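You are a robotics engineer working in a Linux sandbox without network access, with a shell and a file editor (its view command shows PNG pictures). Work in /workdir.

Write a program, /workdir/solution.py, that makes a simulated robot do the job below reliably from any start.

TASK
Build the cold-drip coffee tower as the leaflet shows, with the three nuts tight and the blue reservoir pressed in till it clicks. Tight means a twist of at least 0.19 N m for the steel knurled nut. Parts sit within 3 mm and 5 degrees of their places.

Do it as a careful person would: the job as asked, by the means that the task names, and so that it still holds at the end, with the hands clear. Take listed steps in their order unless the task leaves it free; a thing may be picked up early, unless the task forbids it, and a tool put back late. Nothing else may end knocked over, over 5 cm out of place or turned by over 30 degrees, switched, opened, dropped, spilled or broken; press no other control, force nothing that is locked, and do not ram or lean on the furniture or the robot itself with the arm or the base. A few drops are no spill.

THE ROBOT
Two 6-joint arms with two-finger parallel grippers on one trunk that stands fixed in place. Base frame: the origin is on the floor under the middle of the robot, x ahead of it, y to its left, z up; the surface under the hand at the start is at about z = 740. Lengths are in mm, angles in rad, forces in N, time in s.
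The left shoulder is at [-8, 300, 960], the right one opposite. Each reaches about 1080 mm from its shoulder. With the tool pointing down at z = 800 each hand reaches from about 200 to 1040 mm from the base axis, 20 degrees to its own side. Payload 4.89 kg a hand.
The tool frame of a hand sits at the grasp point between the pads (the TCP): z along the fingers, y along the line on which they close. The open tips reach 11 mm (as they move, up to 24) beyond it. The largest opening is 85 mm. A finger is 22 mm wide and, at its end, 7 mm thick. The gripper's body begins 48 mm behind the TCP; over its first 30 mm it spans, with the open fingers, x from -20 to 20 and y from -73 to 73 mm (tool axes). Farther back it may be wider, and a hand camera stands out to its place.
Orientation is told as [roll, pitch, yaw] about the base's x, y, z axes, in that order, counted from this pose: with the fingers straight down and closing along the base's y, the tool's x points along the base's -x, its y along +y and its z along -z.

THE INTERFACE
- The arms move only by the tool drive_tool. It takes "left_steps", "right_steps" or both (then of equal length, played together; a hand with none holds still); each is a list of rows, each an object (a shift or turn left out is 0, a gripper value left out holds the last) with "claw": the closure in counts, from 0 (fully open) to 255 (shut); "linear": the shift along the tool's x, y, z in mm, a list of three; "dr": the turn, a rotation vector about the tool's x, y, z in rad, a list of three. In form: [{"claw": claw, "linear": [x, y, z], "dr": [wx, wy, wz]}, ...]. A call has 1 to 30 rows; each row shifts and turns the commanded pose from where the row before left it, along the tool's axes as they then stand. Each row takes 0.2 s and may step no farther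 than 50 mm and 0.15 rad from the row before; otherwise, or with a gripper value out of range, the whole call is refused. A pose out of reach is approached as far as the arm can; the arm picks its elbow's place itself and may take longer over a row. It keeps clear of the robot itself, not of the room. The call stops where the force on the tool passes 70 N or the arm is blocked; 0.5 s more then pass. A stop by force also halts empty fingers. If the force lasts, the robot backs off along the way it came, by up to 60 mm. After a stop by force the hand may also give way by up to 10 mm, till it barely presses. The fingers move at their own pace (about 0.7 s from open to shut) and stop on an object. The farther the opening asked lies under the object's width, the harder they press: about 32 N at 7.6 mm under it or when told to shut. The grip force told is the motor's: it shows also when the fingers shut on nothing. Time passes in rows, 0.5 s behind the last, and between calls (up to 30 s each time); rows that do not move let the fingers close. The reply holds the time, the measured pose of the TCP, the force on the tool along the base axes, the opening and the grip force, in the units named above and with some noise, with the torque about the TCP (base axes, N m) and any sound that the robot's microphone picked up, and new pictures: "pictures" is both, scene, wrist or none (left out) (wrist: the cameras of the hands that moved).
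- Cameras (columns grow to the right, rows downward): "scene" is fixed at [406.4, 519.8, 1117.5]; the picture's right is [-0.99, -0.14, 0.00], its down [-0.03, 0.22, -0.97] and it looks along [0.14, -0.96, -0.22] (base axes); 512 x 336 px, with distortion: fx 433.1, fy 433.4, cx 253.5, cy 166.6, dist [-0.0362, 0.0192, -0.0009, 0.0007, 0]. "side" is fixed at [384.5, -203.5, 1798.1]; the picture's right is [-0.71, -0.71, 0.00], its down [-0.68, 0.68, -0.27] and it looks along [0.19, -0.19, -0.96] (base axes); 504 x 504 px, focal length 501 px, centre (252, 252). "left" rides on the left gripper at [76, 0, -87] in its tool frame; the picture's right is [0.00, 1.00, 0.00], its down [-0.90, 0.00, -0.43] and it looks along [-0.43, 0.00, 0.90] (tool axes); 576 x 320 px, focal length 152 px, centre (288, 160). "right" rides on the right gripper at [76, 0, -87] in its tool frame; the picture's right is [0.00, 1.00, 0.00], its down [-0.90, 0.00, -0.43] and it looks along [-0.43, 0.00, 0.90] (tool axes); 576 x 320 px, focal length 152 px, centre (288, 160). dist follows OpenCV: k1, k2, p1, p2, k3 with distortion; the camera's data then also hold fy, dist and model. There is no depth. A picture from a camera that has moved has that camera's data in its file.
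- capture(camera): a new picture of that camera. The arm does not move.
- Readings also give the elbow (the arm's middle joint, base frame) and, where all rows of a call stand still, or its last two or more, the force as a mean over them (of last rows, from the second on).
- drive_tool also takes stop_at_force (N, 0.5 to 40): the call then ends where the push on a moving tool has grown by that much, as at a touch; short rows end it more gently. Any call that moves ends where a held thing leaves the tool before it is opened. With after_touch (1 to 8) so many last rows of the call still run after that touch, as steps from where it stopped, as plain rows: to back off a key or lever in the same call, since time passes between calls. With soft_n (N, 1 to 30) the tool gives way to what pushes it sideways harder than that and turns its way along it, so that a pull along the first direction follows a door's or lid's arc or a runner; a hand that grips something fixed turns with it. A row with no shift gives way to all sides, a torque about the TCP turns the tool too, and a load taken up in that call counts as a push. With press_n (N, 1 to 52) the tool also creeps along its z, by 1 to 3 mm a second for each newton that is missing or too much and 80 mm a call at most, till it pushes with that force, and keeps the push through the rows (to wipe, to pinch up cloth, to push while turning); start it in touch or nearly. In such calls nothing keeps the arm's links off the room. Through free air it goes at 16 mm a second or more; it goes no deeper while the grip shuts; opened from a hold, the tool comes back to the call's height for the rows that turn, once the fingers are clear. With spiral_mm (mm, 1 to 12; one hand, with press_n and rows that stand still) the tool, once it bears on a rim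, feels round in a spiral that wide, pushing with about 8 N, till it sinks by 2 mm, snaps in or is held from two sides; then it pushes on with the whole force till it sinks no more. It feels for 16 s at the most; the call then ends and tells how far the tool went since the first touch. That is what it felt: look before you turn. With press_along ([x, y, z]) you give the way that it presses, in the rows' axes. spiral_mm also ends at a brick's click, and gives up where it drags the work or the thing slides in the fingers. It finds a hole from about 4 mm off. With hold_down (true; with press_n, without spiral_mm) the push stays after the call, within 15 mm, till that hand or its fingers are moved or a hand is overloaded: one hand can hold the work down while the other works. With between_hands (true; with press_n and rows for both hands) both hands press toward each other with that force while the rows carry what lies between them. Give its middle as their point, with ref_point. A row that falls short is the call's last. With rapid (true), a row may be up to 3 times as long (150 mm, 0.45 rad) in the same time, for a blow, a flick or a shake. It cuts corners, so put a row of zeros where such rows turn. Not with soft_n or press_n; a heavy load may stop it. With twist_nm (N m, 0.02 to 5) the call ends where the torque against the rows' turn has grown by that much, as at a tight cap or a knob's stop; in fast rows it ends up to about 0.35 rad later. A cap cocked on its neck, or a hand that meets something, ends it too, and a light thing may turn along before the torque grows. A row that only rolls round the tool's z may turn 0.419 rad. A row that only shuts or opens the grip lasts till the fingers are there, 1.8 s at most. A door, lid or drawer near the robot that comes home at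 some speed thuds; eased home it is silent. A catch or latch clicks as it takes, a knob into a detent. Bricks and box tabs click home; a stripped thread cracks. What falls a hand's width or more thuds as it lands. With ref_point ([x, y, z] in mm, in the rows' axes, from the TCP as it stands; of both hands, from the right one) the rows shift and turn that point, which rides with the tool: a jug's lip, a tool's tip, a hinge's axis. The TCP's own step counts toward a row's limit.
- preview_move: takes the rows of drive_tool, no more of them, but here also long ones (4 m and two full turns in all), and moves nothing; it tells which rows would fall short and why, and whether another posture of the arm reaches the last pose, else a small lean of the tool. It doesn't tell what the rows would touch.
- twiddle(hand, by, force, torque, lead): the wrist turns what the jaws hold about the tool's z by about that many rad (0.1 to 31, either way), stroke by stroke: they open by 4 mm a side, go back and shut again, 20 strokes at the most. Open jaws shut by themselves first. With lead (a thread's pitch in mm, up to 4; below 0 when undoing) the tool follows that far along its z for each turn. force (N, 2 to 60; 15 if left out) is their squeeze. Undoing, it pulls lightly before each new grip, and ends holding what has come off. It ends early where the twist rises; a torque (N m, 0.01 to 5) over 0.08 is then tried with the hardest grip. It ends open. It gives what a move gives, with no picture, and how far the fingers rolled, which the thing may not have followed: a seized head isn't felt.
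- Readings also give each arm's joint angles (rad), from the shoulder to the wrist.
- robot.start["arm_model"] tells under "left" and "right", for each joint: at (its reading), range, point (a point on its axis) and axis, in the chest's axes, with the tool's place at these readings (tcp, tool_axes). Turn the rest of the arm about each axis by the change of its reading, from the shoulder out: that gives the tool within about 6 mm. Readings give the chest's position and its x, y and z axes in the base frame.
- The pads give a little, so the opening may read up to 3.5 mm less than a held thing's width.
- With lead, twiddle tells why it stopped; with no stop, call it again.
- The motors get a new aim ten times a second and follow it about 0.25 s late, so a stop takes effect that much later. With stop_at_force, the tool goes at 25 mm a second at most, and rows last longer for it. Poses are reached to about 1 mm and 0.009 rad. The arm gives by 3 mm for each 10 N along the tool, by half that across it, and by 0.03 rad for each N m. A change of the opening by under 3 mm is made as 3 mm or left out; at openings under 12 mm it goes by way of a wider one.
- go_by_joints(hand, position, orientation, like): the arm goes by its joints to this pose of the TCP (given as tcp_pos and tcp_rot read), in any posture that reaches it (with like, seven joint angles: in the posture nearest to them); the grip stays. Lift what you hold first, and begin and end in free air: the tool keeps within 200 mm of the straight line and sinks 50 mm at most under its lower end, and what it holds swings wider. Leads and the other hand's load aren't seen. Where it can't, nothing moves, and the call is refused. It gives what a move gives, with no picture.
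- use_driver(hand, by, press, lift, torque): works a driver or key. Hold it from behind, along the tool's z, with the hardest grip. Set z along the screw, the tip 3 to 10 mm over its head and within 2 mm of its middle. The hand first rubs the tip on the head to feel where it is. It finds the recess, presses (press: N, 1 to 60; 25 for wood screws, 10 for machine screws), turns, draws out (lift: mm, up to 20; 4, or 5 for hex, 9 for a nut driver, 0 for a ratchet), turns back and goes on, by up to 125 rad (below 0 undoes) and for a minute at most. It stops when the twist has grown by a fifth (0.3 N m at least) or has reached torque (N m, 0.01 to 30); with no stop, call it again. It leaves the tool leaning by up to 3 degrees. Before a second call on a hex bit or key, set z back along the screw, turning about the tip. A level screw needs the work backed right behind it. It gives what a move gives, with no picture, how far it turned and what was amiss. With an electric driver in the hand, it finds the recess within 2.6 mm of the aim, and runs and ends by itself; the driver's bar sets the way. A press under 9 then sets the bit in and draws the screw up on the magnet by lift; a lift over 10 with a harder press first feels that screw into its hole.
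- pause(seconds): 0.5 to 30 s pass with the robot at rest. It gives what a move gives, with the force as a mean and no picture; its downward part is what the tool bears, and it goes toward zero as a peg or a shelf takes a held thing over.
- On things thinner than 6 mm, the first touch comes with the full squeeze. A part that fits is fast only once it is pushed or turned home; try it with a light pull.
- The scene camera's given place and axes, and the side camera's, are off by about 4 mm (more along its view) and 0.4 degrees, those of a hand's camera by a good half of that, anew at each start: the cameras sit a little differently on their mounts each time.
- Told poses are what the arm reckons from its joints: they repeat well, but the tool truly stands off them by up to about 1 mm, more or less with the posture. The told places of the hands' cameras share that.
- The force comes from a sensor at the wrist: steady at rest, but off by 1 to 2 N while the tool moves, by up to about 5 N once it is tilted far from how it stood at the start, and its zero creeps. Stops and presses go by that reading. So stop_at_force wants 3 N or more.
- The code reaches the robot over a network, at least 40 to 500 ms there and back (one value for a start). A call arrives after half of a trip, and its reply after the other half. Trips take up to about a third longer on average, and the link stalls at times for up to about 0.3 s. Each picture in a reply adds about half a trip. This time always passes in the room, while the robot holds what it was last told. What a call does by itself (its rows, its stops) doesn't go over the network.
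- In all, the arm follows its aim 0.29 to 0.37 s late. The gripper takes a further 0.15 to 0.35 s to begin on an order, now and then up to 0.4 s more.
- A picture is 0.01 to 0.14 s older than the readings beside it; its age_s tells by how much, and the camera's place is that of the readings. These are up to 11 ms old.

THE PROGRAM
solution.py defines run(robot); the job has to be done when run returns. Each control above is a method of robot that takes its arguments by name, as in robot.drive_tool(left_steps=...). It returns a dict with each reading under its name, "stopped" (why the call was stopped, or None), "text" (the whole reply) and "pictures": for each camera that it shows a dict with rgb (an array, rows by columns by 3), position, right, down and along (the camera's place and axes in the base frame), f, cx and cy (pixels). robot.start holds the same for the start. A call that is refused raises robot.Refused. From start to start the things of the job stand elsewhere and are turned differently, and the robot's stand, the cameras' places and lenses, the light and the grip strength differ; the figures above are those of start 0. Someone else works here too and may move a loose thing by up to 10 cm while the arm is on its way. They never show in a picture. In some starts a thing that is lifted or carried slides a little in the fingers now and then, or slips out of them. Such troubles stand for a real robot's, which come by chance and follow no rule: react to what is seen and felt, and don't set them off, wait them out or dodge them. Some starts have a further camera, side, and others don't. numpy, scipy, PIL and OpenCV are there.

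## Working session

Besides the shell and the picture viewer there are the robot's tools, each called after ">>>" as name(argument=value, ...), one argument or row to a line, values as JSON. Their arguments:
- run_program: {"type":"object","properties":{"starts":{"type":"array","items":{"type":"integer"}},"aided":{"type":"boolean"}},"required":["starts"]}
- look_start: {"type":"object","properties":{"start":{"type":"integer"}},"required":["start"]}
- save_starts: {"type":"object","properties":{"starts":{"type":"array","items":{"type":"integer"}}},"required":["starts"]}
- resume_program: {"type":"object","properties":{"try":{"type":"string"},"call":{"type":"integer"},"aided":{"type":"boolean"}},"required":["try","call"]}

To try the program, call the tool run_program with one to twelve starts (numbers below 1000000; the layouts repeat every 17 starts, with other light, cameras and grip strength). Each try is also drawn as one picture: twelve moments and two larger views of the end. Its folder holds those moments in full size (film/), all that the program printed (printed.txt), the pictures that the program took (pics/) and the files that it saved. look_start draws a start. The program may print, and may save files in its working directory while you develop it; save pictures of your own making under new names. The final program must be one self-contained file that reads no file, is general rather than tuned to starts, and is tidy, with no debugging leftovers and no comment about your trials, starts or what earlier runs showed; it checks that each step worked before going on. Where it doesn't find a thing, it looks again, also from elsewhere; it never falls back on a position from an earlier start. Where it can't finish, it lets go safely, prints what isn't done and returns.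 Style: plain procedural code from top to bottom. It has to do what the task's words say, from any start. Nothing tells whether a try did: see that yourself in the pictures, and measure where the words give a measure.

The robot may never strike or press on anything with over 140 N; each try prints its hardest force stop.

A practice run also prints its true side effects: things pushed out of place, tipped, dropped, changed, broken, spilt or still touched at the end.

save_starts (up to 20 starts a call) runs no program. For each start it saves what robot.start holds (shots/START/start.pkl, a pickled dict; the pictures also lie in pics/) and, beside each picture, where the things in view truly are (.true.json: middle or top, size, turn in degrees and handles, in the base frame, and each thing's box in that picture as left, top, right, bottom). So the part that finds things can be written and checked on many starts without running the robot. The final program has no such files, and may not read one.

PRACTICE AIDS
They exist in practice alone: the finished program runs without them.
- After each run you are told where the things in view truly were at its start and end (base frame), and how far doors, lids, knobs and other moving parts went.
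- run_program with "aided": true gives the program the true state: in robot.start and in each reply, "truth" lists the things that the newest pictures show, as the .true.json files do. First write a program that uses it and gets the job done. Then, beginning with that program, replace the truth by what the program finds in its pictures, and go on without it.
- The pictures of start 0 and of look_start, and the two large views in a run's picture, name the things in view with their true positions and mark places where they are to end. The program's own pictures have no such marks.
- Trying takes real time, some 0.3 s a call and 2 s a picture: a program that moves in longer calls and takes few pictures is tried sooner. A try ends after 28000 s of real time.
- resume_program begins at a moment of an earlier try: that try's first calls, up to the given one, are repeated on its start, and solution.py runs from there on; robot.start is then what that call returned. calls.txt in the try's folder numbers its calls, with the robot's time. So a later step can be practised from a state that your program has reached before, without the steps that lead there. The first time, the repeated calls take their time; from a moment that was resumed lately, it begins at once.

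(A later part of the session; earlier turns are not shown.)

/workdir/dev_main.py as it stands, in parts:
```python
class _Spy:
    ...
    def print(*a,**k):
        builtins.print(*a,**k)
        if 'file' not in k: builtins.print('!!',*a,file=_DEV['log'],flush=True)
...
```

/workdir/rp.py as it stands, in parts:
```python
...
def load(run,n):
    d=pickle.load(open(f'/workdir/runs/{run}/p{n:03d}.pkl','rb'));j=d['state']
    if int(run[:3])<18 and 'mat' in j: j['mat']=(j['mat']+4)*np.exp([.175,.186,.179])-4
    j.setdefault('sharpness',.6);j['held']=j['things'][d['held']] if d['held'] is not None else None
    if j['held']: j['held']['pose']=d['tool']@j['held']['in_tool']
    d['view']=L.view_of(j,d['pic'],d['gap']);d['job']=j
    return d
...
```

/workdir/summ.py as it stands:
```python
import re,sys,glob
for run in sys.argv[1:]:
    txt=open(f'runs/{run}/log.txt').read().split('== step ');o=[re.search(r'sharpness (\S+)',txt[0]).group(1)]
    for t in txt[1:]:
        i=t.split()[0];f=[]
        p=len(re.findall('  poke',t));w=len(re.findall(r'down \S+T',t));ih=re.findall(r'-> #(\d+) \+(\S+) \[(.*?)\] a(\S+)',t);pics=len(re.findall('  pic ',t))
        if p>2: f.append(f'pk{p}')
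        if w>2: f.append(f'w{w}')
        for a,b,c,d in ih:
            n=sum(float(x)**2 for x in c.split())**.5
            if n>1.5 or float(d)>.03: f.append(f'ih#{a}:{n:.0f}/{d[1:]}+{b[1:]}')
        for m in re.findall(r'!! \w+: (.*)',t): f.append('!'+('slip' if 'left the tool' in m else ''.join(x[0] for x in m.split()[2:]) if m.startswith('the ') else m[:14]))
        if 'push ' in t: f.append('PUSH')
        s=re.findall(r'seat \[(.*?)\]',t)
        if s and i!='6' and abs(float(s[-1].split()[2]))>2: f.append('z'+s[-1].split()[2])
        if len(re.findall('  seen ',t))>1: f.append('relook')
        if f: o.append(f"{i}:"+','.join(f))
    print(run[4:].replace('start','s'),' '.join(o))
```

```bash
cd /workdir && free -m; cat /sys/fs/cgroup/memory.max /sys/fs/cgroup/memory.events /sys/fs/cgroup/memory.peak 2>/dev/null; dmesg 2>/dev/null | tail -5; ls -la --time-style=full-iso runs/019_start31/{log.txt,p011.pkl,calls.txt,film.png} runs/019_start22/{log.txt,p011.pkl,calls.txt} runs/019_start2/{p011.pkl,p012.pkl}; ulimit -a | head -20; cat tfind.py
```

```text
               total        used        free      shared  buff/cache   available
Mem:            3984         364        2931          13         928        3620
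Swap:              0           0           0
-rw-r--r-- 1 agent agent  556589 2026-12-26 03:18:08.730205510 +0000 runs/019_start2/p011.pkl
-rw-r--r-- 1 agent agent  560874 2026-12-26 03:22:48.812647964 +0000 runs/019_start2/p012.pkl
-rw-r--r-- 1 agent agent     438 1970-01-01 00:00:00.000000000 +0000 runs/019_start22/calls.txt
-rw-r--r-- 1 agent agent    1019 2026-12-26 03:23:19.466218616 +0000 runs/019_start22/log.txt
-rw-r--r-- 1 agent agent     516 1970-01-01 00:00:00.000000000 +0000 runs/019_start31/calls.txt
-rw-r--r-- 1 agent agent 1262702 1970-01-01 00:00:00.000000000 +0000 runs/019_start31/film.png
-rw-r--r-- 1 agent agent      14 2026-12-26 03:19:38.918209314 +0000 runs/019_start31/log.txt
-rw-r--r-- 1 agent agent  556589 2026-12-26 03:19:25.812831387 +0000 runs/019_start31/p011.pkl
real-time non-blocking time  (microseconds, -R) unlimited
core file size              (blocks, -c) 0
data seg size               (kbytes, -d) unlimited
scheduling priority                 (-e) 0
file size                   (blocks, -f) unlimited
pending signals                     (-i) 15873
max locked memory           (kbytes, -l) 8192
max memory size             (kbytes, -m) unlimited
open files                          (-n) 20000
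pipe size                (512 bytes, -p) 8
POSIX message queues         (bytes, -q) 819200
real-time priority                  (-r) 0
stack size                  (kbytes, -s) 8192
cpu time                   (seconds, -t) unlimited
max user processes                  (-u) 15873
virtual memory              (kbytes, -v) unlimited
file locks                          (-x) unlimited
from label import *
import time,os
def find_all(V,log=True):
    t=time.time()
    mat=L.mat_colour(V[:3],(450,-560),(780,-250))
    for v in V[:3]: L.tell_materials(v,mat)
    fl=L.floor_grid((380,-480),(920,0),4)
    tw=L.search(V[:3],['tower'],fl,np.ones(fl.shape[:2]),[])[0]
    T=tw['pose'];mat=L.mat_colour(V,T[:2,3]+[-300,-370],T[:2,3]+[240,85])
    for v in V: L.tell_materials(v,mat,T[:3,3])
    T2,sc=L.locate(V,'tower',T,[])
    fl=L.floor_grid(T[:2,3]+[-360,-410],T[:2,3]+[280,200],4);rel=fl-T[:3,3]
    al=L.on_bench(T[:3,3],fl)
    F=L.search(V,L.KIT,fl,al,[dict(kind='tower',pose=T2)])
    return [dict(kind='tower',pose=T2,score=sc,all=[],first=tw['score'])]+F,time.time()-t
if __name__=='__main__':
  for s in map(int,sys.argv[1:]):
    V,m=survey(s);F,t=find_all(V);TT=truth_things(tr.truth(s));txt=''
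    for f in F:
        e=min([L.differs(f['kind'],f['pose'],p) for k,p in TT if k==f['kind']]+[999])
        others=[sc for p,sc in f['all'] if all(L.differs(f['kind'],p,g['pose'])>8 for g in F if g['kind']==f['kind'])]
        tilt=np.degrees(np.arccos(min(f['pose'][2,2],1)))
        
        if f['score']>.85 and f['score']-max(others+[0])>.15 and not 3<e<999 and tilt<.1: continue
        txt+=f" {f['kind'][:3]} {f['score']:.2f}/{max(others+[0]):.2f}"+(f" e{e:.0f}" if 3<e<999 else '')+(f" t{tilt:.0f} z{L.lowest(f['kind'],f['pose'])-740:.0f}" if tilt>.1 else '')+';'
    print(s,f'{t:.0f}s',len(F),txt,flush=True)
    pickle.dump([(f['kind'],f['pose']) for f in F],open(f'data/found{s}.pkl','wb'))
    cv2.imwrite(f'v/f{s}.png',np.vstack([whole(V[i],[(f['kind'],f['pose']) for f in F],k=1.6) [:330,100:820] for i in (4,6)]))ls: cannot access 'runs/019_start22/p011.pkl': No such file or directory
```

```bash
cd /workdir && cat src/40_world.py src/45_look.py
```

```text
# ---------------------------------------------------------------- what stands where

SAFE_HEIGHT = TABLE + 112
ROBOT_BODY = [block(frame([0, 0, 400]), (180, 600, 400)), block(frame([0, 0, 950]), (190, 250, 200))]


def built(job):
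    """The base and what has been fitted to it, in that order."""
    return [thing for thing in job["things"] if thing.get("placed")]


def loose_things(job):
    return [thing for thing in others(job["things"], [job["held"]]) if not thing.get("placed")]


def loose_parts(job):
    return [thing for thing in loose_things(job) if thing["kind"] not in FURNITURE]


def missing(job):
    kinds = list(KIT)
    for thing in job["things"][1:]:
        kinds.remove(thing["kind"])
    return kinds


def others(things, without):
    return [thing for thing in things if not any(thing is other for other in without)]


def forget(job, things):
    job["things"] = others(job["things"], things)


def bench_top(foot):
    return block(frame(foot + [150, 0, -100]), (510, 900, 100))


def room_solids(foot):
    """The walls, the leaflet, the next kit with its tall axle, and the robot's body."""
    leaflet = frame(foot + [LEAFLET_FOOT, -170, 0], turn([0, 0.465, 0])) @ frame([22, 0, 155])
    return ROBOT_BODY + [block(frame(foot + [0, WALL - 100, 260]), (2000, 100, 1000)),
                         block(frame(foot + [500, 0, 260]), (100, 2000, 1000)), block(leaflet, (22, 215, 160)),
                         block(shifted(leaflet, [0, 570, 0]), (22, 215, 160)), drum(frame(foot + [212, 159, 0]), 16, 0, 155)] \
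        + [block(frame(foot + [NEIGHBOUR[0] + 260, NEIGHBOUR[1] + 300 + back, 0]), (260, 300, height))
           for back, height in ((0, 45), (60, 100), (140, 170))]


def surroundings(job, without=(), tight=False):
    """The solids round some things: those that may be passed closely, and those that are given more room."""
    firm, loose = [bench_top(job["home"])], room_solids(job["home"])
    for thing in others(job["things"], without):
        if thing.get("placed") and thing["kind"] == "cylinder":
            firm.append(drum(thing["pose"], *STEPS["cylinder"][1], bore=CYLINDER_BORE))
        else:
            (firm if tight or thing.get("placed") or thing["kind"] in ("plate", "bar") else loose).extend(solids_for([thing]))
    return firm, loose


def solids_of(job):
    """What is kept clear of on the way: the room, the tower, and all the space that loose things may fill."""
    return room_solids(job["home"]) + [bench_top(job["home"] + (SAFE_HEIGHT - 14 - TABLE) * UP)] + solids_for(built(job))


def screens_of(job, thing):
    """What may hide a thing from the camera; the filter shows through the cylinder."""
    return solids_for(other for other in others(job["things"], [thing])
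                      if (thing["kind"], other["kind"]) != ("filter", "cylinder") or not other.get("placed"))


def skin_points(kind):
    if kind not in STEPS:
        return CREASES[kind][::2, 0]
    return np.concatenate([radius * ring(radius, 9) + z * UP for radius, low, high in STEPS[kind]
                           for z in np.linspace(low, high, int((high - low) / 12) + 2)])


def loaded_balls(opening, kind=None, pose_in_tool=None):
    """Balls that cover the hand and what it holds."""
    if kind is None:
        return hand_balls(round(opening))
    points = carry(pose_in_tool, skin_points(kind))
    return np.concatenate([hand_balls(round(opening)), np.c_[points, np.ones(len(points))]])


def carried_balls(job):
    held = job["held"]
    return loaded_balls(min(gap(job), 85), *([held["kind"], held["in_tool"]] if held else []))


def rise_to_safety(tool, balls):
    """How far the tool has to rise till all of it is above the loose things."""
    return max(SAFE_HEIGHT - (carry(tool, balls[:, :3])[:, 2] - balls[:, 3]).min(), 0)


# ---------------------------------------------------------------- looking

# Where the tool goes to see the whole bench: its place from the tower's foot, its yaw and its lean.
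SURVEY = [(150, -185, 180, 0, -6), (70, -185, 160, 0, 0), (-20, -185, 160, 0, 0), (-110, -185, 160, 0, 0),
          (-180, -200, 150, 0, -22), (-180, -20, 150, 0, -22), (-140, 60, 160, 0, 0), (-20, 0, 290, 0, 0), (120, -20, 290, 0, 0)]
BENCH_SPOTS = [(-240, -320), (-40, -320), (160, -320), (-240, -130), (160, -130), (-200, 70), (160, 50), (-40, -140)]


def tower_pose(job):
    return job["things"][0]["pose"]


def snap(job):
    return job["robot"].capture(camera="right")["pictures"]["right"]


def view_of(job, picture, opening):
    view = make_view(picture, job["mount"], opening)
    tell_materials(view, job["mat"], job.get("home"))
    return view


def look(job):
    job["view"] = view_of(job, snap(job), gap(job))
    return job["view"]


def find_tower(job):
    """Finds the base from high above, and gives the pictures taken for it."""
    pictures = []
    move(job, nudged(job, max(1080 - here(job)[2, 3], 0) * UP))
    for y in (-330, -180):
        for x in (480, 620, 760):
            move(job, frame([x, y, 1080], tool_axes(0, 0)), rest=2)
            pictures.append(snap(job))
        job["mount"] = find_mount(pictures)
        job["mat"] = mat_colour([make_view(picture, job["mount"], 85) for picture in pictures], (450, -560), (780, -250))
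        floor = floor_grid((380, -480), (920, y + 330), CELL)
        found = search([view_of(job, picture, 85) for picture in pictures], ["tower"], floor, np.ones(floor.shape[:2]), [])
        if found and (found[0]["score"] > 0.75 or y > -330):
            job.update(things=[dict(found[0], placed=True)], home=found[0]["pose"][:3, 3])
            return pictures
    raise Trouble("the base with its rods is not in sight")


def survey_pictures(job):
    pictures = []
    set_opening(job, 85)
    for x, y, z, yaw, lean in SURVEY:
        for higher in (0, 60, 140):
            goal = frame(job["home"] + [x, y, z + higher], tool_axes(yaw, lean))
            if clearance(goal, hand_balls(85), solids_of(job))[0] > 12:
                travel(job, goal, rest=2)
                pictures.append(snap(job))
                break
    return pictures


def search_area(job, views, low, high, doubted):
    """Seeks the doubted things, and those that are missing, between two corners on the table."""
    forget(job, doubted)
    floor = floor_grid(low, high, CELL)
    allowed = on_bench(job["home"], floor)
    job["things"] += search(views, missing(job), floor, allowed, job["things"], doubted)
    note("search", describe(job), missing(job))  # dev


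def search_bench(job, views):
    foot = job["home"][:2]
    search_area(job, views, foot + [BENCH_FRONT, WALL], foot + [LEAFLET_FOOT + 20, 220], loose_things(job))


def survey(job):
    search_bench(job, [view_of(job, picture, 85) for picture in survey_pictures(job)])


def first_survey(job):
    """Learns the camera's mount and sharpness, the light and the tower's exact place, and finds the parts."""
    pictures = find_tower(job)
    pictures += survey_pictures(job)
    job["mount"] = find_mount(pictures)
    foot = job["home"][:2]
    job["mat"] = mat_colour([make_view(picture, job["mount"], 85) for picture in pictures], foot + [-300, -370], foot + [240, 85])
    views = [view_of(job, picture, 85) for picture in pictures]
    job["things"][0]["pose"], job["sharpness"] = fit(views, "tower", tower_pose(job), SLIDING, (), (5, 3, 2, 2))
    note("sharpness", round(job["sharpness"], 2))  # dev
    search_bench(job, views)


def viewpoints(job, target, count):
    """Poses of the tool that show a point from close by and from different sides."""
    poses, rays, screens = [], [], solids_for(built(job))
    balls = carried_balls(job)
    for axes in (tool_axes(yaw, lean) for yaw in range(-150, 151, 30) for lean in (-20, 15, 40)):
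        eye_height = rise_to_safety(frame(-axes @ CAMERA[:3, 3], axes), balls) + 2
        for across, down in ((0, -0.25), (-0.7, -0.2), (0.7, -0.2), (0, -0.6)):
            ray = unit(axes @ CAMERA[:3, :3] @ [across, down, 1])
            for farther in (0, 70) if ray[2] < -0.4 else ():
                distance = max((target[2] - eye_height) / ray[2], 120) + farther
                poses.append(frame(target - distance * ray - axes @ CAMERA[:3, 3], axes))
                rays.append(distance * ray)
    poses, rays = np.array(poses), np.array(rays)
    hidden = np.min([first_hit(solid, target, target - rays, 8) for solid in screens], 0) < 1
    worth = np.where(clearance(poses, balls, solids_of(job), 14) > 12.5, 1.0, 0) * np.where(hidden, 50, 130) \
        / np.linalg.norm(rays, axis=1)
    joints, last, chosen, novelty = np.nan_to_num(joints_for(poses)), joints_for(here(job))[0], [], np.ones(len(poses))
    for _ in range(count):
        index = np.argmax(worth * novelty / (1 + 0.12 * np.abs(joints - np.nan_to_num(last)).max(1)))
        if worth[index] > 0:
            chosen.append(poses[index])
        novelty, last = np.minimum(novelty, np.linalg.norm(unit(rays) - unit(rays[index]), axis=1)), joints[index]
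    return chosen


def look_around(job, target, count):
    if not job["held"]:
        set_opening(job, 85)
    views = []
    for pose in viewpoints(job, target, count):
        travel(job, pose, rest=2)
        views.append(look(job))
    return views


def search_near(job, spot, count=4):
    """Takes a close look round a spot, and seeks anew all that was thought to be there."""
    spot = np.array([spot[0], spot[1], TABLE + 25])
    views = look_around(job, spot, count)
    doubted = [thing for thing in loose_parts(job) if np.linalg.norm((middle_of(thing["kind"], thing["pose"]) - spot)[:2]) < 70]
    known = len(job["things"]) - len(doubted)
    search_area(job, views, spot[:2] - 140, spot[:2] + 140, doubted)
    for thing in job["things"][known:]:
        thing["inspected"] = np.linalg.norm((middle_of(thing["kind"], thing["pose"]) - spot)[:2]) < 70


def find_missing(job, kinds):
    """Looks over the bench, and then into each part of it, till no thing of these kinds is missing."""
    if set(kinds) & set(missing(job)):
        survey(job)
    for spot in BENCH_SPOTS:
        if set(kinds) & set(missing(job)):
            search_near(job, job["home"][:2] + spot, 3)


def past_load(job, view):
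    """The view without the part that the held thing takes up."""
    if not job["held"]:
        return view
    pose = view["pose"] @ np.linalg.inv(job["mount"]) @ job["held"]["in_tool"]
    return dict(view, open=view["open"] * (1 - covered_by(view, job["held"]["kind"], pose)))


def fit_tower(job, views, shift, angle, reaches, moved=frame()):
    """The motion that lays all that is built on the pictures, and how well it does."""
    base, *parts = [dict(thing, pose=moved @ thing["pose"]) for thing in built(job)]
    stack = [thing for thing in parts if thing["kind"] in ("plate", "sleeve")]
    freedom, screens = np.diag([shift, shift, 0.7, 0.003, 0.003, angle]), solids_for(others(parts, stack) + loose_things(job))
    pose, score = fit([past_load(job, view) for view in views], "tower", base["pose"], freedom, screens, reaches, company=stack)
    note(f"  tower {score:.2f}", np.round(pose[:3, 3] - base["pose"][:3, 3], 1), np.round(turn_vector(pose[:3, :3] @ base["pose"][:3, :3].T), 3))  # dev
    return pose @ np.linalg.inv(tower_pose(job)), score


def shift_tower(job, motion):
    """Lets all that is built follow a motion, as far as that runs along the table."""
    old = tower_pose(job)
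    middle = carry(motion @ old, 100 * UP)
    new = frame([*middle[:2], TABLE], turn(turn_vector(motion[:3, :3]) * UP) @ old[:3, :3])
    for thing in built(job):
        thing["pose"] = new @ np.linalg.inv(old) @ thing["pose"]


def measure_tower(job):
    """Looks at the tower from three sides to learn exactly how it stands, since its base can slide."""
    views = look_around(job, carry(tower_pose(job), 130 * UP), 3)
    motion, score = fit_tower(job, views, 4.0, 0.05, (6, 4, 2, 2))
    if score < 0.7 * job["sharpness"]:
        floor = floor_grid(tower_pose(job)[:2, 3] - 130, tower_pose(job)[:2, 3] + 130, CELL)
        for found in search(views, ["tower"], floor, np.ones(floor.shape[:2]), []):
            pose = min(same_poses("tower", found["pose"]), key=lambda pose: apart(pose, tower_pose(job))[1])
            other = fit_tower(job, views, 4.0, 0.05, (6, 4, 2, 2), pose @ np.linalg.inv(tower_pose(job)))
            motion, score = max((motion, score), other, key=lambda result: result[1])
    if score < 0.45 * job["sharpness"]:
        raise Trouble("the tower cannot be made out")
    shift_tower(job, motion)
    return views
```

```bash
cd /workdir && python3 summ.py 019_start2 019_start36 2>&1 | cut -c1-220 | head -90
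```

```text
s2 0.52 0:!inwiw 3:pk3,!slip 7:!inwiw,!inwiw 11:!inbtf,!inbtf,!inbtf,!inbtf 13:pk3,!slip 15:ih#4:10/.00+.13,!inwiw
s36 0.65 3:pk3 11:pk3,!inbtf,!inbtf 14:!inwiw 15:!no clear way,!no clear way,!no clear way,!no clear way,!no clear way,!no clear way,!no clear way
```

```bash
cd /workdir && V=1 ./lg 019_start2 11 11 200 | cut -c1-200 | head -80
```

```text
# 11 call 468 p109 p110 p111; tw .48 [.4 -.1 -1.2] [0 .003 -.004];plate final 0 8/10 [875 -212 740] tilt 0 t=1071 p112; cf .68 .69 .79 [.3 .9 -.2] p113; cf .64 .64 .79 [.3 .6 -.4]; grip gap .0 of 28.0
```

```bash
cd /workdir && cat src/50_plan.py src/55_choose.py src/25_route.py
```

```text
# ---------------------------------------------------------------- choosing grips

HANDLES = {"carafe": [0], "sleeve": [0], "cylinder": [1], "filter": [2, 0], "spreader": [1], "nut": [1], "dripper": [2],
           "reservoir": [1], "cover": [2, 1]}
LEANS = [sign * lean for lean in (0, 15, 30, 38, 46, 56, 70, 90, 110, 130, 150, 180) for sign in (1, -1)][1:-1]
WIDER_TO_TAKE, WIDER_IF_TIGHT, WIDER_TO_LET_GO = 13.0, 8.0, 6.0
LEAST_ROOM, AMPLE_ROOM = 5.0, 10.0


def pinch_faces(kind):
    """Where the pads can pinch a kind of thing: the width there, the points that they may touch, the tool's yaws."""
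    if kind == "plate":
        x, z = np.meshgrid(np.arange(30, 56.5, 1.0), np.arange(0, 12.5, 1.0))
        return [(28.0, np.c_[x.ravel(), 0 * x.ravel(), z.ravel()], (0, 180), [[x, 0, z] for x in (44, 50) for z in (8, 10, 12, 14)])]
    return [(2 * radius, np.outer(np.arange(low, high + 0.1, 0.5), UP), (0,),
             np.outer(np.linspace(high - 3.5, low + 5, int(np.ceil((high - low - 8.5) / 13)) + 1), UP))
            for radius, low, high in (STEPS[kind][index] for index in HANDLES[kind])]


def pad_places(kind, width, axes, spots):
    """Where the tool may stand for a pinch, each with what that costs: the pads' middles on a spot, or only their corners."""
    tip = finger_tip(width)
    for spot in spots:
        awkward = 0.1 * abs(spot[2] - 66) if kind == "sleeve" else 0.015 * spot[2]
        for side, depth in [(0, 5.5), (0, 9), (0, 15)] + {"carafe": [(-6, 15), (6, 15)], "filter": [(0, 3.5)]}.get(kind, []):
            yield spot - axes @ [side, 0, tip - depth], 0.12 * abs(depth - 15) + 0.1 * abs(side) + awkward
    if kind in STEPS and 0.4 < abs(axes[0, 2]) < 0.99:
        corners, across = np.array([[11, 0, tip], [-11, 0, tip]]) @ axes.T, np.sign(axes[0, 2]) * np.eye(3)[0]
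        end = 2 if axes[2, 2] < 0 else STEPS[kind][-1][2] - 2
        yield end * UP - corners[np.argmax(corners[:, 2] * axes[2, 2])], 2.5
        for spot in spots if width < 30 else ():
            yield spot + (width / 2 - 2) * across - corners[np.argmax(corners @ across)], 2.0 + 0.015 * spot[2]


@lru_cache(maxsize=None)
def grips_for(kind):
    """The ways to hold a kind of thing, as tool poses in its own frame, the best first."""
    grips = []
    for number, (width, face, yaws, spots) in enumerate(pinch_faces(kind)):
        tip, balls = finger_tip(width), hand_balls(round(width + 4))
        for yaw, lean in product(yaws, LEANS):
            tools = []
            for place, cost in pad_places(kind, width, tool_axes(yaw, lean), np.array(spots)):
                tool = frame(place, tool_axes(yaw, lean))
                local = carry(np.linalg.inv(tool), face)
                touched = local[(np.abs(local[:, 0]) < 10) & (local[:, 2] < tip - 1) & (local[:, 2] > tip - 36)]
                room = min((distance_to(solid, carry(tool, balls[:, :3])) - balls[:, 3]).min() for solid in SOLIDS[kind])
                if len(touched) > 8 and room > 1.2 and all(apart(tool, other)[0] > 1.5 for other in tools):
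                    tools.append(tool)
                    end_on = np.exp(-((lean + 38) / 18) ** 2)  # the camera looks along the thing and cannot see it slide
                    cost += 0.025 * abs(lean) + 0.15 * max(20 - np.linalg.norm(np.ptp(touched, axis=0)), 0) + 2 * number + 2.5 * end_on
                    grips.append({"tool": tool, "width": width, "lean": lean, "cost": cost})
    return sorted(grips, key=lambda grip: grip["cost"])


def same_poses(kind, pose):
    """The poses in which a thing looks the same as in this one."""
    poses = [spun(pose, angle) for angle in range(0, 360, 15 if kind in STEPS else 120)]
    if kind == "sleeve" and pose[2, 2] < 0.9:
        poses += [upended(kind, pose) for pose in poses]
    return np.array(poses)


def room_for(tools, opening, world):
    balls = hand_balls(round(min(opening, 85)))
    return np.minimum(clearance(tools, balls, world[0], AMPLE_ROOM - 3.5) + 3.5, clearance(tools, balls, world[1], AMPLE_ROOM))


def way_out(tool, back, rise):
    """Poses from the tool's pose on: first back along the fingers, then straight up."""
    drawn_back = shifted(tool, -back * tool[:3, 2])
    return [tool] + line(tool, drawn_back, 8)[:int(back)] + line(drawn_back, shifted(drawn_back, rise * UP), 10)


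def best_hold(kind, pose, grip, wider, world, least_rise=0.0, skews=(0,)):
    """The best pose of the tool for this grip on a thing, with a clear way to it from above; None if there is none.

    With a skew (degrees) the fingers come at a slant to a lying thing, and swing it round as they shut."""
    poses, width = same_poses(kind, pose), grip["width"]
    pads = (poses @ grip["tool"] @ [0, 0, finger_tip(width) - 6, 1])[:, :3]
    poses = np.array([spun(frame(pad), skew) @ shifted(same, -pad) for skew in skews for same, pad in zip(poses, pads)])
    tools = poses @ grip["tool"]
    joints = joints_for(tools)
    strain = 0.25 * np.abs(joints[:, 5]) + 0.6 * np.abs(joints[:, 4] - 1.5) + 4 * np.maximum(np.abs(joints[:, 5]) - 2.6, 0) \
        + 0.1 * np.abs(np.repeat(skews, len(pads)))
    tips = tools @ np.array([[x, y * (width + wider + 14) / 2, finger_tip(width), 1] for x in (-11, 11) for y in (-1, 1)]).T
    likely, rooms = (tools[:, 2, 2] < 0.3) & (tips[:, 2].min(1) > TABLE) & ~np.isnan(strain), np.full(len(tools), -99.0)
    rooms[likely] = room_for(tools[likely], width + wider, world)
    opening, best = min(width + wider, 85), None
    for index in np.argsort(np.nan_to_num(strain, nan=99) - rooms)[:5]:
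        if rooms[index] < LEAST_ROOM or (best and best["worth"] >= rooms[index] - strain[index]):
            break
        tool = tools[index]
        rise = max(rise_to_safety(tool, loaded_balls(width, kind, np.linalg.inv(grip["tool"]))), least_rise)
        for back in (0, 30):
            way = way_out(tool, back, rise)
            if clearance(way, hand_balls(round(opening)), solids_at(kind, pose)).min() > 1.0:
                room = min(room_for(way, opening, world).min(), room_for(way_out(tool, 0, rise), width, world).min())
                if room >= LEAST_ROOM and (not best or room - strain[index] > best["worth"]):
                    best = {"pose": poses[index], "turned": np.linalg.inv(pose) @ poses[index], "opening": opening,
                            "back": back, "rise": rise, "room": room, "worth": room - strain[index]}
                break
    return best


def plan_move(grips, take, put):
    """The best of these grips that works at both ends of a move. Each end gives the hold for a grip, or None."""
    best = None
    for grip in grips:
        if best and grip["cost"] > best["grip"]["cost"] + 0.5 * (2 * AMPLE_ROOM - best["take"]["room"] - best["put"]["room"]):
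            break
        end = put(grip)
        start = end and (not best or end["worth"] + AMPLE_ROOM - grip["cost"] > best["worth"]) and take(grip)
        if start and (not best or start["worth"] + end["worth"] - grip["cost"] > best["worth"]):
            best = {"grip": grip, "take": start, "put": end, "worth": start["worth"] + end["worth"] - grip["cost"]}
    return best


def holds_at(kind, pose, wider, world, least_rise=0.0, skews=(0,)):
    """A function that gives the best hold of each grip on a thing at this pose, and remembers it."""
    known, tilt = {}, np.degrees(np.arccos(np.clip(pose[2, 2], -1, 1)))

    def hold(grip):
        if id(grip) not in known:
            hopeless = kind != "sleeve" and abs(abs(grip["lean"]) - tilt) > 100
            known[id(grip)] = None if hopeless else best_hold(kind, pose, grip, wider, world, least_rise, skews)
        return known[id(grip)]
    return hold


# ---------------------------------------------------------------- choosing what to move

def step_for(kind, onto, height, entry, rod=None, fall=0, poke=3):
    """A part, the kind of thing that takes it, its height over the table, and how far above that it enters.

    It may go on one of the rods, be let go a little above its seat, or need a firmer poke (N) to enter."""
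    return {"kind": kind, "onto": onto, "height": height, "entry": entry, "rod": rod, "fall": fall, "poke": poke}


LEAFLET = [step_for("carafe", "tower", 14, 8)] \
    + [step_for("sleeve", "tower", 22, ROD_TOP - 22, rod) for rod in range(3)] \
    + [step_for("plate", "tower", 106, ROD_TOP - 106), step_for("cylinder", "plate", 102, 16),
       step_for("filter", "cylinder", 122, 42, fall=8), step_for("spreader", "cylinder", 157.5, 6.5)] \
    + [step_for("sleeve", "tower", 118, ROD_TOP - 118, rod) for rod in range(3)] \
    + [step_for("plate", "tower", 202, ROD_TOP - 202)] \
    + [step_for("nut", "tower", ROD_TOP - 5.5, 5.5, rod) for rod in range(3)] \
    + [step_for("dripper", "plate", 190, 13), step_for("reservoir", "dripper", 220, 12, poke=10),
       step_for("cover", "reservoir", 291.5, 6.5)]
NUT_HOME, NUT_TORQUE = 214.0, 0.3
SHOVE = 55.0


def receiver_of(job, step):
    return [thing for thing in built(job) if thing["kind"] == step["onto"]][-1]


def seat_of(job, step):
    place = receiver_of(job, step)["pose"] @ (frame() if step["rod"] is None else ARMS[step["rod"]])
    return frame([*place[:2, 3], TABLE + step["height"]], tower_pose(job)[:3, :3])


def ways_to_put(job, step):
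    """A function that gives the hold at a step's seat for each grip. A nut has to be held along its axis."""
    kind, seat = step["kind"], shifted(seat_of(job, step), step["fall"] * UP)
    holds = holds_at(kind, seat, WIDER_TO_LET_GO, surroundings(job), 230 if kind == "carafe" else step["entry"] + 22)
    return lambda grip: None if kind == "nut" and grip["lean"] else holds(grip)


def ways_to_take(job, thing, tight, without=()):
    """A function that gives the hold on a thing for each grip. In a tight place it tries narrower and slanted ones."""
    kind, pose, world = thing["kind"], thing["pose"], surroundings(job, [thing, *without], tight)
    if not tight:
        return holds_at(kind, pose, WIDER_TO_TAKE, world)
    narrow, slanted = holds_at(kind, pose, WIDER_IF_TIGHT, world), holds_at(kind, pose, 20, world, skews=(-25, 25))
    return lambda grip: narrow(grip) or (slanted(grip) if abs(pose[2, 2]) < 0.7 else None)


def free_spots(job, thing):
    """Places on the bench with the most room round them, and well away from the wall."""
    spots = floor_grid(job["home"][:2] + [BENCH_FRONT + 70, WALL + 120], job["home"][:2] + [LEAFLET_FOOT - 60, 170], 15)
    spots = spots[on_bench(job["home"], spots)]
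    firm, loose = surroundings(job, [thing])
    room = np.min([distance_to(solid, spots + 10 * UP) for solid in firm[1:] + loose], 0)
    worth = np.minimum(room, 110) - 0.5 * np.maximum(job["home"][1] + WALL + 240 - spots[:, 1], 0) \
        - 0.5 * np.maximum(430 - spots[:, 0], 0) - 1000 * (room < (80 if thing["kind"] == "plate" else 50))
    chosen = []
    for index in np.argsort(-worth):
        if worth[index] > -500 and len(chosen) < 4 and all(np.linalg.norm(spots[index] - spot) > 70 for spot in chosen):
            chosen.append(spots[index])
    return chosen


def parking_poses(job, thing):
    """Steady poses for a thing on free parts of the bench: upright ones first, then lying ones.

    A squat part that stood on its head is laid on its side from a little above, as the fingers reach the bench first."""
    kind, spots = thing["kind"], free_spots(job, thing)
    above = 4 if kind in SQUAT and thing["pose"][2, 2] < -0.9 else 0
    upright = [spun(frame(), yaw) for yaw in range(0, 120 if kind == "plate" else 1, 30) if kind not in ("dripper", "reservoir")]
    lying = [spun(frame(), yaw) @ frame(axes=turn([0, tilt, 0]))
             for tilt in resting_tilts(kind) if np.sin(tilt) > 0.95 for yaw in range(0, 360, 45)]
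    return [shifted(pose, spot - [*middle_of(kind, pose)[:2], lowest(kind, pose) - height])
            for poses, height in ((upright, 0), (lying, above)) for spot in spots for pose in poses]


def plan_parking(job, thing, take, onward=None):
    """A move to a free place from which the thing can go on to its seat, or else can be gripped most nearly from its top."""
    kind, world = thing["kind"], surroundings(job, [thing])
    grips, stopgaps = [grip for grip in grips_for(kind) if take(grip)], []
    later_grips = [grip for grip in grips_for(kind) if grips and onward and onward(grip)]
    for pose in parking_poses(job, thing) if grips else ():
        holds = holds_at(kind, pose, WIDER_TO_TAKE, world)
        plan = plan_move(grips, take, holds)
        if plan and (not onward or any(map(holds, later_grips))):
            return plan
        if plan:
            steep_first = sorted(grips_for(kind), key=lambda grip: abs(grip["lean"]))
            stopgaps.append((next(abs(grip["lean"]) for grip in steep_first if holds(grip)), plan))
    return min(stopgaps, key=lambda stopgap: stopgap[0])[1] if stopgaps else None


def things_on(job, thing):
    """The loose parts that lie on this one or lean on it."""
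    lifted, middle = solids_at(thing["kind"], shifted(thing["pose"], 6 * UP)), middle_of(thing["kind"], thing["pose"])
    return [other for other in others(loose_parts(job), [thing]) if middle_of(other["kind"], other["pose"])[2] > middle[2]
            and min(distance_to(solid, carry(other["pose"], skin_points(other["kind"]))).min() for solid in lifted) < 0]


def in_the_way(job, thing, tight):
    """The loose parts that keep the hand from a thing."""
    parts = others(loose_parts(job), [thing])
    take = ways_to_take(job, thing, tight, parts)
    for grip in filter(take, grips_for(thing["kind"])):
        way = way_out(take(grip)["pose"] @ grip["tool"], take(grip)["back"], take(grip)["rise"])
        near = [part for part in parts if clearance(way, hand_balls(round(take(grip)["opening"])), solids_for([part])).min() < LEAST_ROOM]
        if len(near) == 1:
            yield near[0]
            parts = others(parts, near)


def choose_move(job, step):
    """The next move toward a step: the thing to take, the plan for it if any, and whether it goes to its seat."""
    kind, put = step["kind"], ways_to_put(job, step)
    things = sorted((thing for thing in loose_parts(job) if thing["kind"] == kind), key=lambda thing: -thing["score"])
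    bare = [thing for thing in things if not things_on(job, thing)]
    for tight in (False, True):
        takes, best = [ways_to_take(job, thing, tight) for thing in bare], None
        for thing, take in zip(bare, takes):
            plan = not (best and best[1]["worth"] > 11) and plan_move(grips_for(kind), take, put)
            if plan and (not best or plan["worth"] > best[1]["worth"]):
                best = thing, plan, True
        if best:
            return best
        for thing, take in zip(bare, takes):
            plan = plan_parking(job, thing, take, put)
            if plan:
                return thing, plan, False
        for thing in things:
            for other in things_on(job, thing) or in_the_way(job, thing, tight):
                plan = plan_parking(job, other, ways_to_take(job, other, tight))
                if plan:
                    return other, plan, False
    return (things_on(job, things[0]) or things)[0], None, False


def shoves(job, thing, solids):
    """The ways to shove a thing toward free room, the best first: where it is met, the way off it there, the shove."""
    kind, pose = thing["kind"], thing["pose"]
    skin, middle = carry(pose, skin_points(kind)), middle_of(kind, pose)
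    ends = carry(pose, np.outer([0, STEPS[kind][-1][2]], UP)) if kind in STEPS and abs(pose[2, 2]) < 0.7 else []
    points = np.array([[*point[:2], skin[:, 2].min()] for point in [middle, *ends]])
    solids = [solid for solid in solids if distance_to(solid, points[0] - 2 * UP) > 1]

    def freedom(shift):
        x, y, _ = (points + shift - job["home"]).T
        room = np.min([distance_to(solid, points + shift + 8 * UP) for solid in solids], 0)
        return np.mean(np.minimum(room, 30) + 0.2 * np.minimum(y - WALL, 200) + np.minimum(x - BENCH_FRONT, 50))

    found = [(points[0], -way, SHOVE * way) for way in ring(12)]
    for end in points[1:]:
        out = unit(end - points[0])
        found += [(end, out, -SHOVE * turn(angle * UP) @ out) for angle in (0, 0.3, -0.3, 0.6, -0.6)]
    found = [(spot, out, shove) for spot, out, shove in found if freedom(shove) > freedom(0 * UP) + 1
             and min(distance_to(solid, skin + share * shove).min() for solid in solids for share in (0.3, 0.6, 1)) > -1]
    return sorted(found, key=lambda stroke: -freedom(stroke[2]))


def plan_push(job, thing):
    """The start and the end of a stroke by which the shut fingers shove a thing toward free room."""
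    world, own, balls = surroundings(job, [thing], True), solids_for([thing]), hand_balls(0)
    slants = [tool_axes(yaw, lean) for lean in (0, 25, -25, 45, -45, 60) for yaw in range(0, 360, 30)]
    for (spot, out, shove), side, axes in product(shoves(job, thing, world[0] + world[1]), (0, 6, -6), slants):
        hand = balls[:, :3] @ axes.T
        low = hand[:, 2] - balls[:, 3]
        origin = spot + side * np.cross(UP, out) - [*hand[low < low.min() + 7, :2].mean(0), low.min() - 3]
        backs = np.arange(6, 110, 3)[:, None] * out
        gaps = np.min([distance_to(solid, origin + hand + backs[:, None]) - balls[:, 3] for solid in own], (0, 2))
        start = frame(origin + backs[np.argmax(gaps > 3.5)], axes)
        end, rise = shifted(start, shove), rise_to_safety(start, balls)
        if room_for([start, end], 0, world).min() >= LEAST_ROOM and clearance(way_out(start, 0, rise), balls, own).min() > 2 \
                and room_for(way_out(start, 0, rise) + line(start, end) + way_out(end, 0, rise), 0, world).min() >= LEAST_ROOM:
            return start, end
    raise Trouble(f"the fingers cannot get at the {thing['kind']}")
def finely(start, poses):
    """The same way with poses close enough together for a check of clearance."""
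    return [between(a, b, share) for a, b in zip([start] + poses, poses) for share in (1 / 3, 2 / 3, 1)]


def find_route(start, goal, balls, solids, room=12.0):
    """The shortest clear way over a net of stopovers; its links are checked only when they are wanted."""
    end_rooms = np.minimum(clearance([start, goal], balls, solids, room) - 0.5, room)
    stops = [shifted(end, height * UP - back * end[:3, 2]) for end in (start, goal)
             for height, back in ((30, 0), (70, 0), (0, 50), (130, 0), (70, 70), (220, 0), (320, 0))]
    random = np.random.default_rng(0)
    for count in (12, 60, 200):
        for _ in range(count):
            middle = between(start, goal, random.uniform(0, 1))
            axes = middle[:3, :3] @ turn(random.normal(0, 0.35, 3))
            stops.append(frame(middle[:3, 3] + random.normal([0, 40, 130], 80),
                               axes if random.uniform() < 0.6 else tool_axes(random.uniform(-120, 120), 0)))
        nodes = [start, goal] + [pose for pose, free in zip(stops, clearance(stops, balls, solids)) if free > room + 2]
        angles, places = joints_for(nodes), np.array(nodes)[:, :3, 3]
        if np.isnan(angles).any():
            return None
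        cost = np.linalg.norm(places[:, None] - places, axis=2) + 150 * np.abs(angles[:, None] - angles).max(2) + 30
        links = {}
        for _ in range(3 * count + 40):
            before = dijkstra(cost, indices=0, return_predecessors=True)[1]
            if before[1] < 0:
                break
            chain = [1]
            while chain[0] != 0:
                chain.insert(0, before[chain[0]])
            for a, b in zip(chain, chain[1:]):
                if (a, b) not in links:
                    way = joint_line(nodes[a], nodes[b])
                    fine = finely(nodes[a], way)
                    wanted = np.full(len(fine), room)
                    for end in {a, b} & {0, 1}:
                        away = np.array([np.dot(apart(pose, nodes[end]), [1, 100]) for pose in fine])
                        wanted = np.minimum(wanted, end_rooms[end] + 0.15 * np.maximum(away - 10, 0))
                    if (clearance(fine, balls, solids, room + 1) < wanted).any():
                        cost[a, b] = cost[b, a] = 0
                        break
                    links[a, b] = way
            else:
                return [links[link] for link in zip(chain, chain[1:])]
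    return None


def way_up(pose, balls, solids):
    """The pose straight above this one where there first is room; the pose itself if rising does not help."""
    column = [shifted(pose, height * UP) for height in range(0, 300, 10)]
    rooms = clearance(column, balls, solids, 13)
    top = np.argmax(rooms > 12)
    return column[top] if top and rooms[:top + 1].min() > min(rooms[0], 3) - 1.5 else pose


def travel(job, goal, rest=0, opening=None):
    """Goes to the goal round everything that is known to stand in the way."""
    if opening is not None:
        set_opening(job, opening)
    balls, solids = carried_balls(job), solids_of(job)
    start, end = way_up(job["aim"], balls, solids), way_up(goal, balls, solids)
    legs = find_route(start, end, balls, solids)
    if legs is None:
        raise Trouble("no clear way")
    legs = [line(job["aim"], start, 20)] * (start is not job["aim"]) + legs + [line(end, goal, 15)] * (end is not goal)
    follow(job, [pose for leg in legs for pose in leg + leg[-1:]][:-1], rest)
```

```bash
cd /workdir && awk '/== step 11/,/== step 12/' runs/019_start2/log.txt | grep -v "pic\b" | cut -c1-170 | head -60; echo; awk '/== step 11/,/== step 12/' runs/019_start36/log.txt | grep -v "pic\b" | cut -c1-170 | head -24
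```

```text
== step 11 call 468
  tower 0.48 [ 0.4 -0.1 -1.2] [ 0.     0.003 -0.004]
plate final 0 8/10 [ 875. -212.  740.] tilt 0 t=1071
  confirm 0.68 0.69 0.79 [ 0.3  0.9 -0.2]
  confirm 0.64 0.64 0.79 [ 0.3  0.6 -0.4]
  grip gap 0.0 of 28.0 [0.54 1.72 3.2 ]
!! plate: the plate is not between the fingers
search bar1.08 rac0.88 res0.96t90 dri1.06t90 cov0.98 nut0.93 nut0.85 nut0.77 pla1.01 []
plate final 0 10/10 [ 876. -208.  740.] tilt 0 t=1121
  confirm 0.67 0.68 0.79 [-0.2  0.3 -0.3]
  confirm 0.63 0.63 0.78 [-0.1 -0.2 -0.4]
  grip gap 0.0 of 28.0 [0.47 0.67 2.52]
!! plate: the plate is not between the fingers
search bar1.08 rac0.88 res0.96t90 dri1.06t90 cov0.98 nut0.93 nut0.85 nut0.77 pla0.94 []
plate final 0 10/10 [ 876. -209.  740.] tilt 0 t=1171
  confirm 0.68 0.68 0.79 [ 0.1  0.2 -0.2]
  confirm 0.62 0.62 0.79 [ 0.1  0.1 -0.4]
  grip gap 0.0 of 28.0 [-0.05  0.28  2.84]
!! plate: the plate is not between the fingers
search bar1.03 rac1.12 res0.96t90 dri1.04t90 pla1.01 cov0.97 nut0.92 nut0.78 nut0.76 []
search bar1.03 rac1.12 res0.96t90 dri1.04t90 cov0.97 nut0.92 nut0.78 nut0.76 pla1.00 []
plate final 0 10/10 [ 877. -212.  740.] tilt 0 t=1260
  confirm 0.67 0.69 0.80 [-0.3  0.2 -0.3]
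  confirm 0.62 0.63 0.80 [-0.2 -0.2 -0.4]
  grip gap 0.0 of 28.0 [ 0.6  -0.12  2.04]
!! plate: the plate is not between the fingers
search bar1.03 rac1.12 res0.96t90 dri1.04t90 cov0.97 nut0.92 nut0.78 nut0.76 pla1.00 []
plate final 0 6/10 [ 877. -224.  740.] tilt 0 t=1313
  confirm 0.66 0.67 0.78 [-0.3 -0.1 -0.3]
  confirm 0.62 0.64 0.77 [-0.4 -0.1 -0.6]
  grip gap 28.0 of 28.0 [ 0.63 -0.32  0.29]
  in hand 0.77 [-0.3  0.2 -0.1]
  in hand 0.71 [-0.1  0.1  0. ]
  tower 0.60 [-0.2  0.3 -0.2] [ 0.001  0.    -0.001]
  in hand 0.70 [-0.   0.1 -0.1]
  tower 0.59 [-0.3  0.1 -0.4] [0.001 0.001 0.   ]
  poke [ 0.  -0.2 -5.9]
  down 3.8
  feel [0.1 0.5 5.8] [ 0.2 -0.1  0.5] stopped in row
  down 0.3T
  seat [0.1 0.2 0.3]
  opened 34.0 [ 0.23 -0.1  -0.11]
  tower 0.62 [ 0.4 -0.2 -1.6] [0.001 0.001 0.001]
  tower 0.21 [ 0.3 -0.3 -0.7] [0.001 0.002 0.003]
  seen 0.95 rest 0.93 [ 0.1  0.  -0.4] 0.6
  seated TRUE [13.4 -0.7  0. ] t0
== step 12 call 595

== step 11 call 389
  tower 0.61 [ 0.   0.1 -0.2] [ 0.     0.003 -0.001]
plate final 0 9/10 [ 875. -211.  740.] tilt 0 t=934
  confirm 0.73 0.74 0.79 [-0.   0.4  0.2]
  confirm 0.68 0.68 0.77 [0.2 0.4 0.4]
  grip gap 0.0 of 28.0 [-0.69 -0.26  3.61]
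!! plate: the plate is not between the fingers
search bar1.24 rac0.95 res1.05t90 dri1.13t90 cov1.22 nut1.02 nut0.97 nut0.87 pla1.15 []
plate final 0 9/10 [ 875. -211.  740.] tilt 0 t=985
  confirm 0.73 0.74 0.79 [ 0.  -0.3  0.2]
  confirm 0.67 0.69 0.75 [ 0.1 -0.   0.5]
  grip gap 0.0 of 28.0 [-0.58 -0.42  2.3 ]
!! plate: the plate is not between the fingers
search bar1.24 rac0.95 res1.05t90 dri1.13t90 cov1.22 nut1.02 nut0.97 nut0.87 pla1.20 []
plate final 0 9/10 [ 875. -210.  740.] tilt 0 t=1040
  confirm 0.73 0.74 0.77 [-0.1 -0.1  0.2]
  confirm 0.68 0.70 0.78 [ 0.3 -0.2  0.5]
  grip gap 28.0 of 28.0 [-0.38 -0.41  0.16]
  in hand 0.86 [ 0.7  0.2 -0.5]
  in hand 0.80 [ 0.1  0.1 -0.1]
  tower 0.66 [-0.5  0.4  0.4] [0.    0.001 0.004]
  in hand 0.79 [ 0.   0.1 -0.1]
  tower 0.67 [-0.5  0.1  0.1] [0.    0.002 0.002]
  feel [0.3 0.1 5. ] [ 1.3 -0.7  0. ] stopped in row
```

```bash
cd /workdir && cat rp.py | head -40; awk '/== step 11/,/== step 12/' runs/019_start2/log.txt | grep -n "pic\|plate" | tr '\n' ' ' | cut -c1-1200; python3 - <<'EOF'
from rp import *
for run,ns in (('019_start2',(113,114)),):
  for n in ns:
    d=load(run,n);print(n,d['tool'].round(2),d['gap'])
    for t in d['truth']:
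        if 'plate' in t['name']: print(t)
    for t in d['job']['things']:
        if t['kind']=='plate' and not t.get('placed'): print(t['pose'].round(2))
EOF
```

```text
from viz import *
def load(run,n):
    d=pickle.load(open(f'/workdir/runs/{run}/p{n:03d}.pkl','rb'));j=d['state']
    if int(run[:3])<18 and 'mat' in j: j['mat']=(j['mat']+4)*np.exp([.175,.186,.179])-4
    j.setdefault('sharpness',.6);j['held']=j['things'][d['held']] if d['held'] is not None else None
    if j['held']: j['held']['pose']=d['tool']@j['held']['in_tool']
    d['view']=L.view_of(j,d['pic'],d['gap']);d['job']=j
    return d
def crop(view,things,box=(168,60,408,260),k=2.6,gain=1.5,screens=True):
    x0,y0,x1,y1=box;im=cv2.convertScaleAbs(cv2.resize(view['rgb'][y0:y1,x0:x1,::-1].copy(),None,fx=k,fy=k,interpolation=cv2.INTER_CUBIC),alpha=gain)
    for t in things:
        P=L.outline(t['kind'],t['pose'],view['pose'][:3,3])[0];P=P[L.in_sight(view,P,L.solids_for([o for o in things if o is not t]))]
        for q in (L.project(view,P)-[x0,y0]+.5)*k-.5: cv2.circle(im,(int(q[0]*8),int(q[1]*8)),6,(0,255,0),-1,cv2.LINE_AA,3)
    return im
def show(run,ns,cols=2,**k):
    ims=[]
    for n in ns:
        d=load(run,n);ims.append(crop(d['view'],[t for t in d['job']['things']],**k));cv2.putText(ims[-1],str(n),(3,14),0,.5,(255,255,0),1)
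    sheet(ims,cols)
if __name__=='__main__': show(sys.argv[1],list(map(int,sys.argv[2:])))
2:  pic 109 3:  pic 110 4:  pic 111 6:plate final 0 8/10 [ 875. -212.  740.] tilt 0 t=1071 7:  pic 112 9:  pic 113 12:!! plate: the plate is not between the fingers 13:  pic 114 14:  pic 115 15:  pic 116 16:  pic 117 18:plate final 0 10/10 [ 876. -208.  740.] tilt 0 t=1121 19:  pic 118 21:  pic 119 24:!! plate: the plate is not between the fingers 25:  pic 120 26:  pic 121 27:  pic 122 28:  pic 123 30:plate final 0 10/10 [ 876. -209.  740.] tilt 0 t=1171 31:  pic 124 33:  pic 125 36:!! plate: the plate is not between the fingers 37:  pic 126 38:  pic 127 39:  pic 128 40:  pic 129 41:  pic 130 42:  pic 131 43:  pic 132 44:  pic 133 45:  pic 134 47:  pic 135 48:  pic 136 49:  pic 137 50:  pic 138 52:plate final 0 10/10 [ 877. -212.  740.] tilt 0 t=1260 53:  pic 139 55:  pic 140 58:!! plate: the plate is not between the fingers 59:  pic 141 60:  pic 142 61:  pic 143 62:  pic 144 64:plate final 0 6/10 [ 877. -224.  740.] tilt 0 t=1313 65:  pic 145 67:  pic 146 70:  pic 147 72:  pic 148 75:  pic 149 84:  pic 150 
113 [[  -1.     -0.01   -0.    925.  ]
 [  -0.01    1.      0.   -210.6 ]
 [   0.      0.     -1.    817.7 ]
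 [   0.      0.      0.      1.  ]] 41.6
{'name': 'three-armed plate', 'centre': [890.0, -211.0, 746.0], 'size': [125.0, 112.0, 12.0], 'yaw': -89.0, 'tilt': 0, 'foot_top_z': [740.0, 752.0]}
{'name': 'three-armed plate', 'centre': [747.0, -245.0, 852.0], 'size': [125.0, 112.0, 12.0], 'yaw': -90.0, 'tilt': 0, 'foot_top_z': [846.0, 858.0]}
[[   1.     -0.01    0.    874.93]
 [   0.01    1.     -0.   -211.81]
 [  -0.      0.      1.    740.  ]
 [   0.      0.      0.      1.  ]]
114 [[  -0.83   -0.5     0.23  933.9 ]
 [  -0.49    0.86    0.13 -175.5 ]
 [  -0.27   -0.     -0.96  867.6 ]
 [   0.      0.      0.      1.  ]] 85.3
{'name': 'three-armed plate', 'centre': [890.0, -208.0, 746.0], 'size': [125.0, 112.0, 12.0], 'yaw': -89.0, 'tilt': 0, 'foot_top_z': [740.0, 752.0]}
{'name': 'three-armed plate', 'centre': [747.0, -245.0, 852.0], 'size': [125.0, 112.0, 12.0], 'yaw': -90.0, 'tilt': 0, 'foot_top_z': [846.0, 858.0]}
```

```bash
cd /workdir && python3 rp.py 019_start2 112 113 114 115
```

```text
(no output)
```

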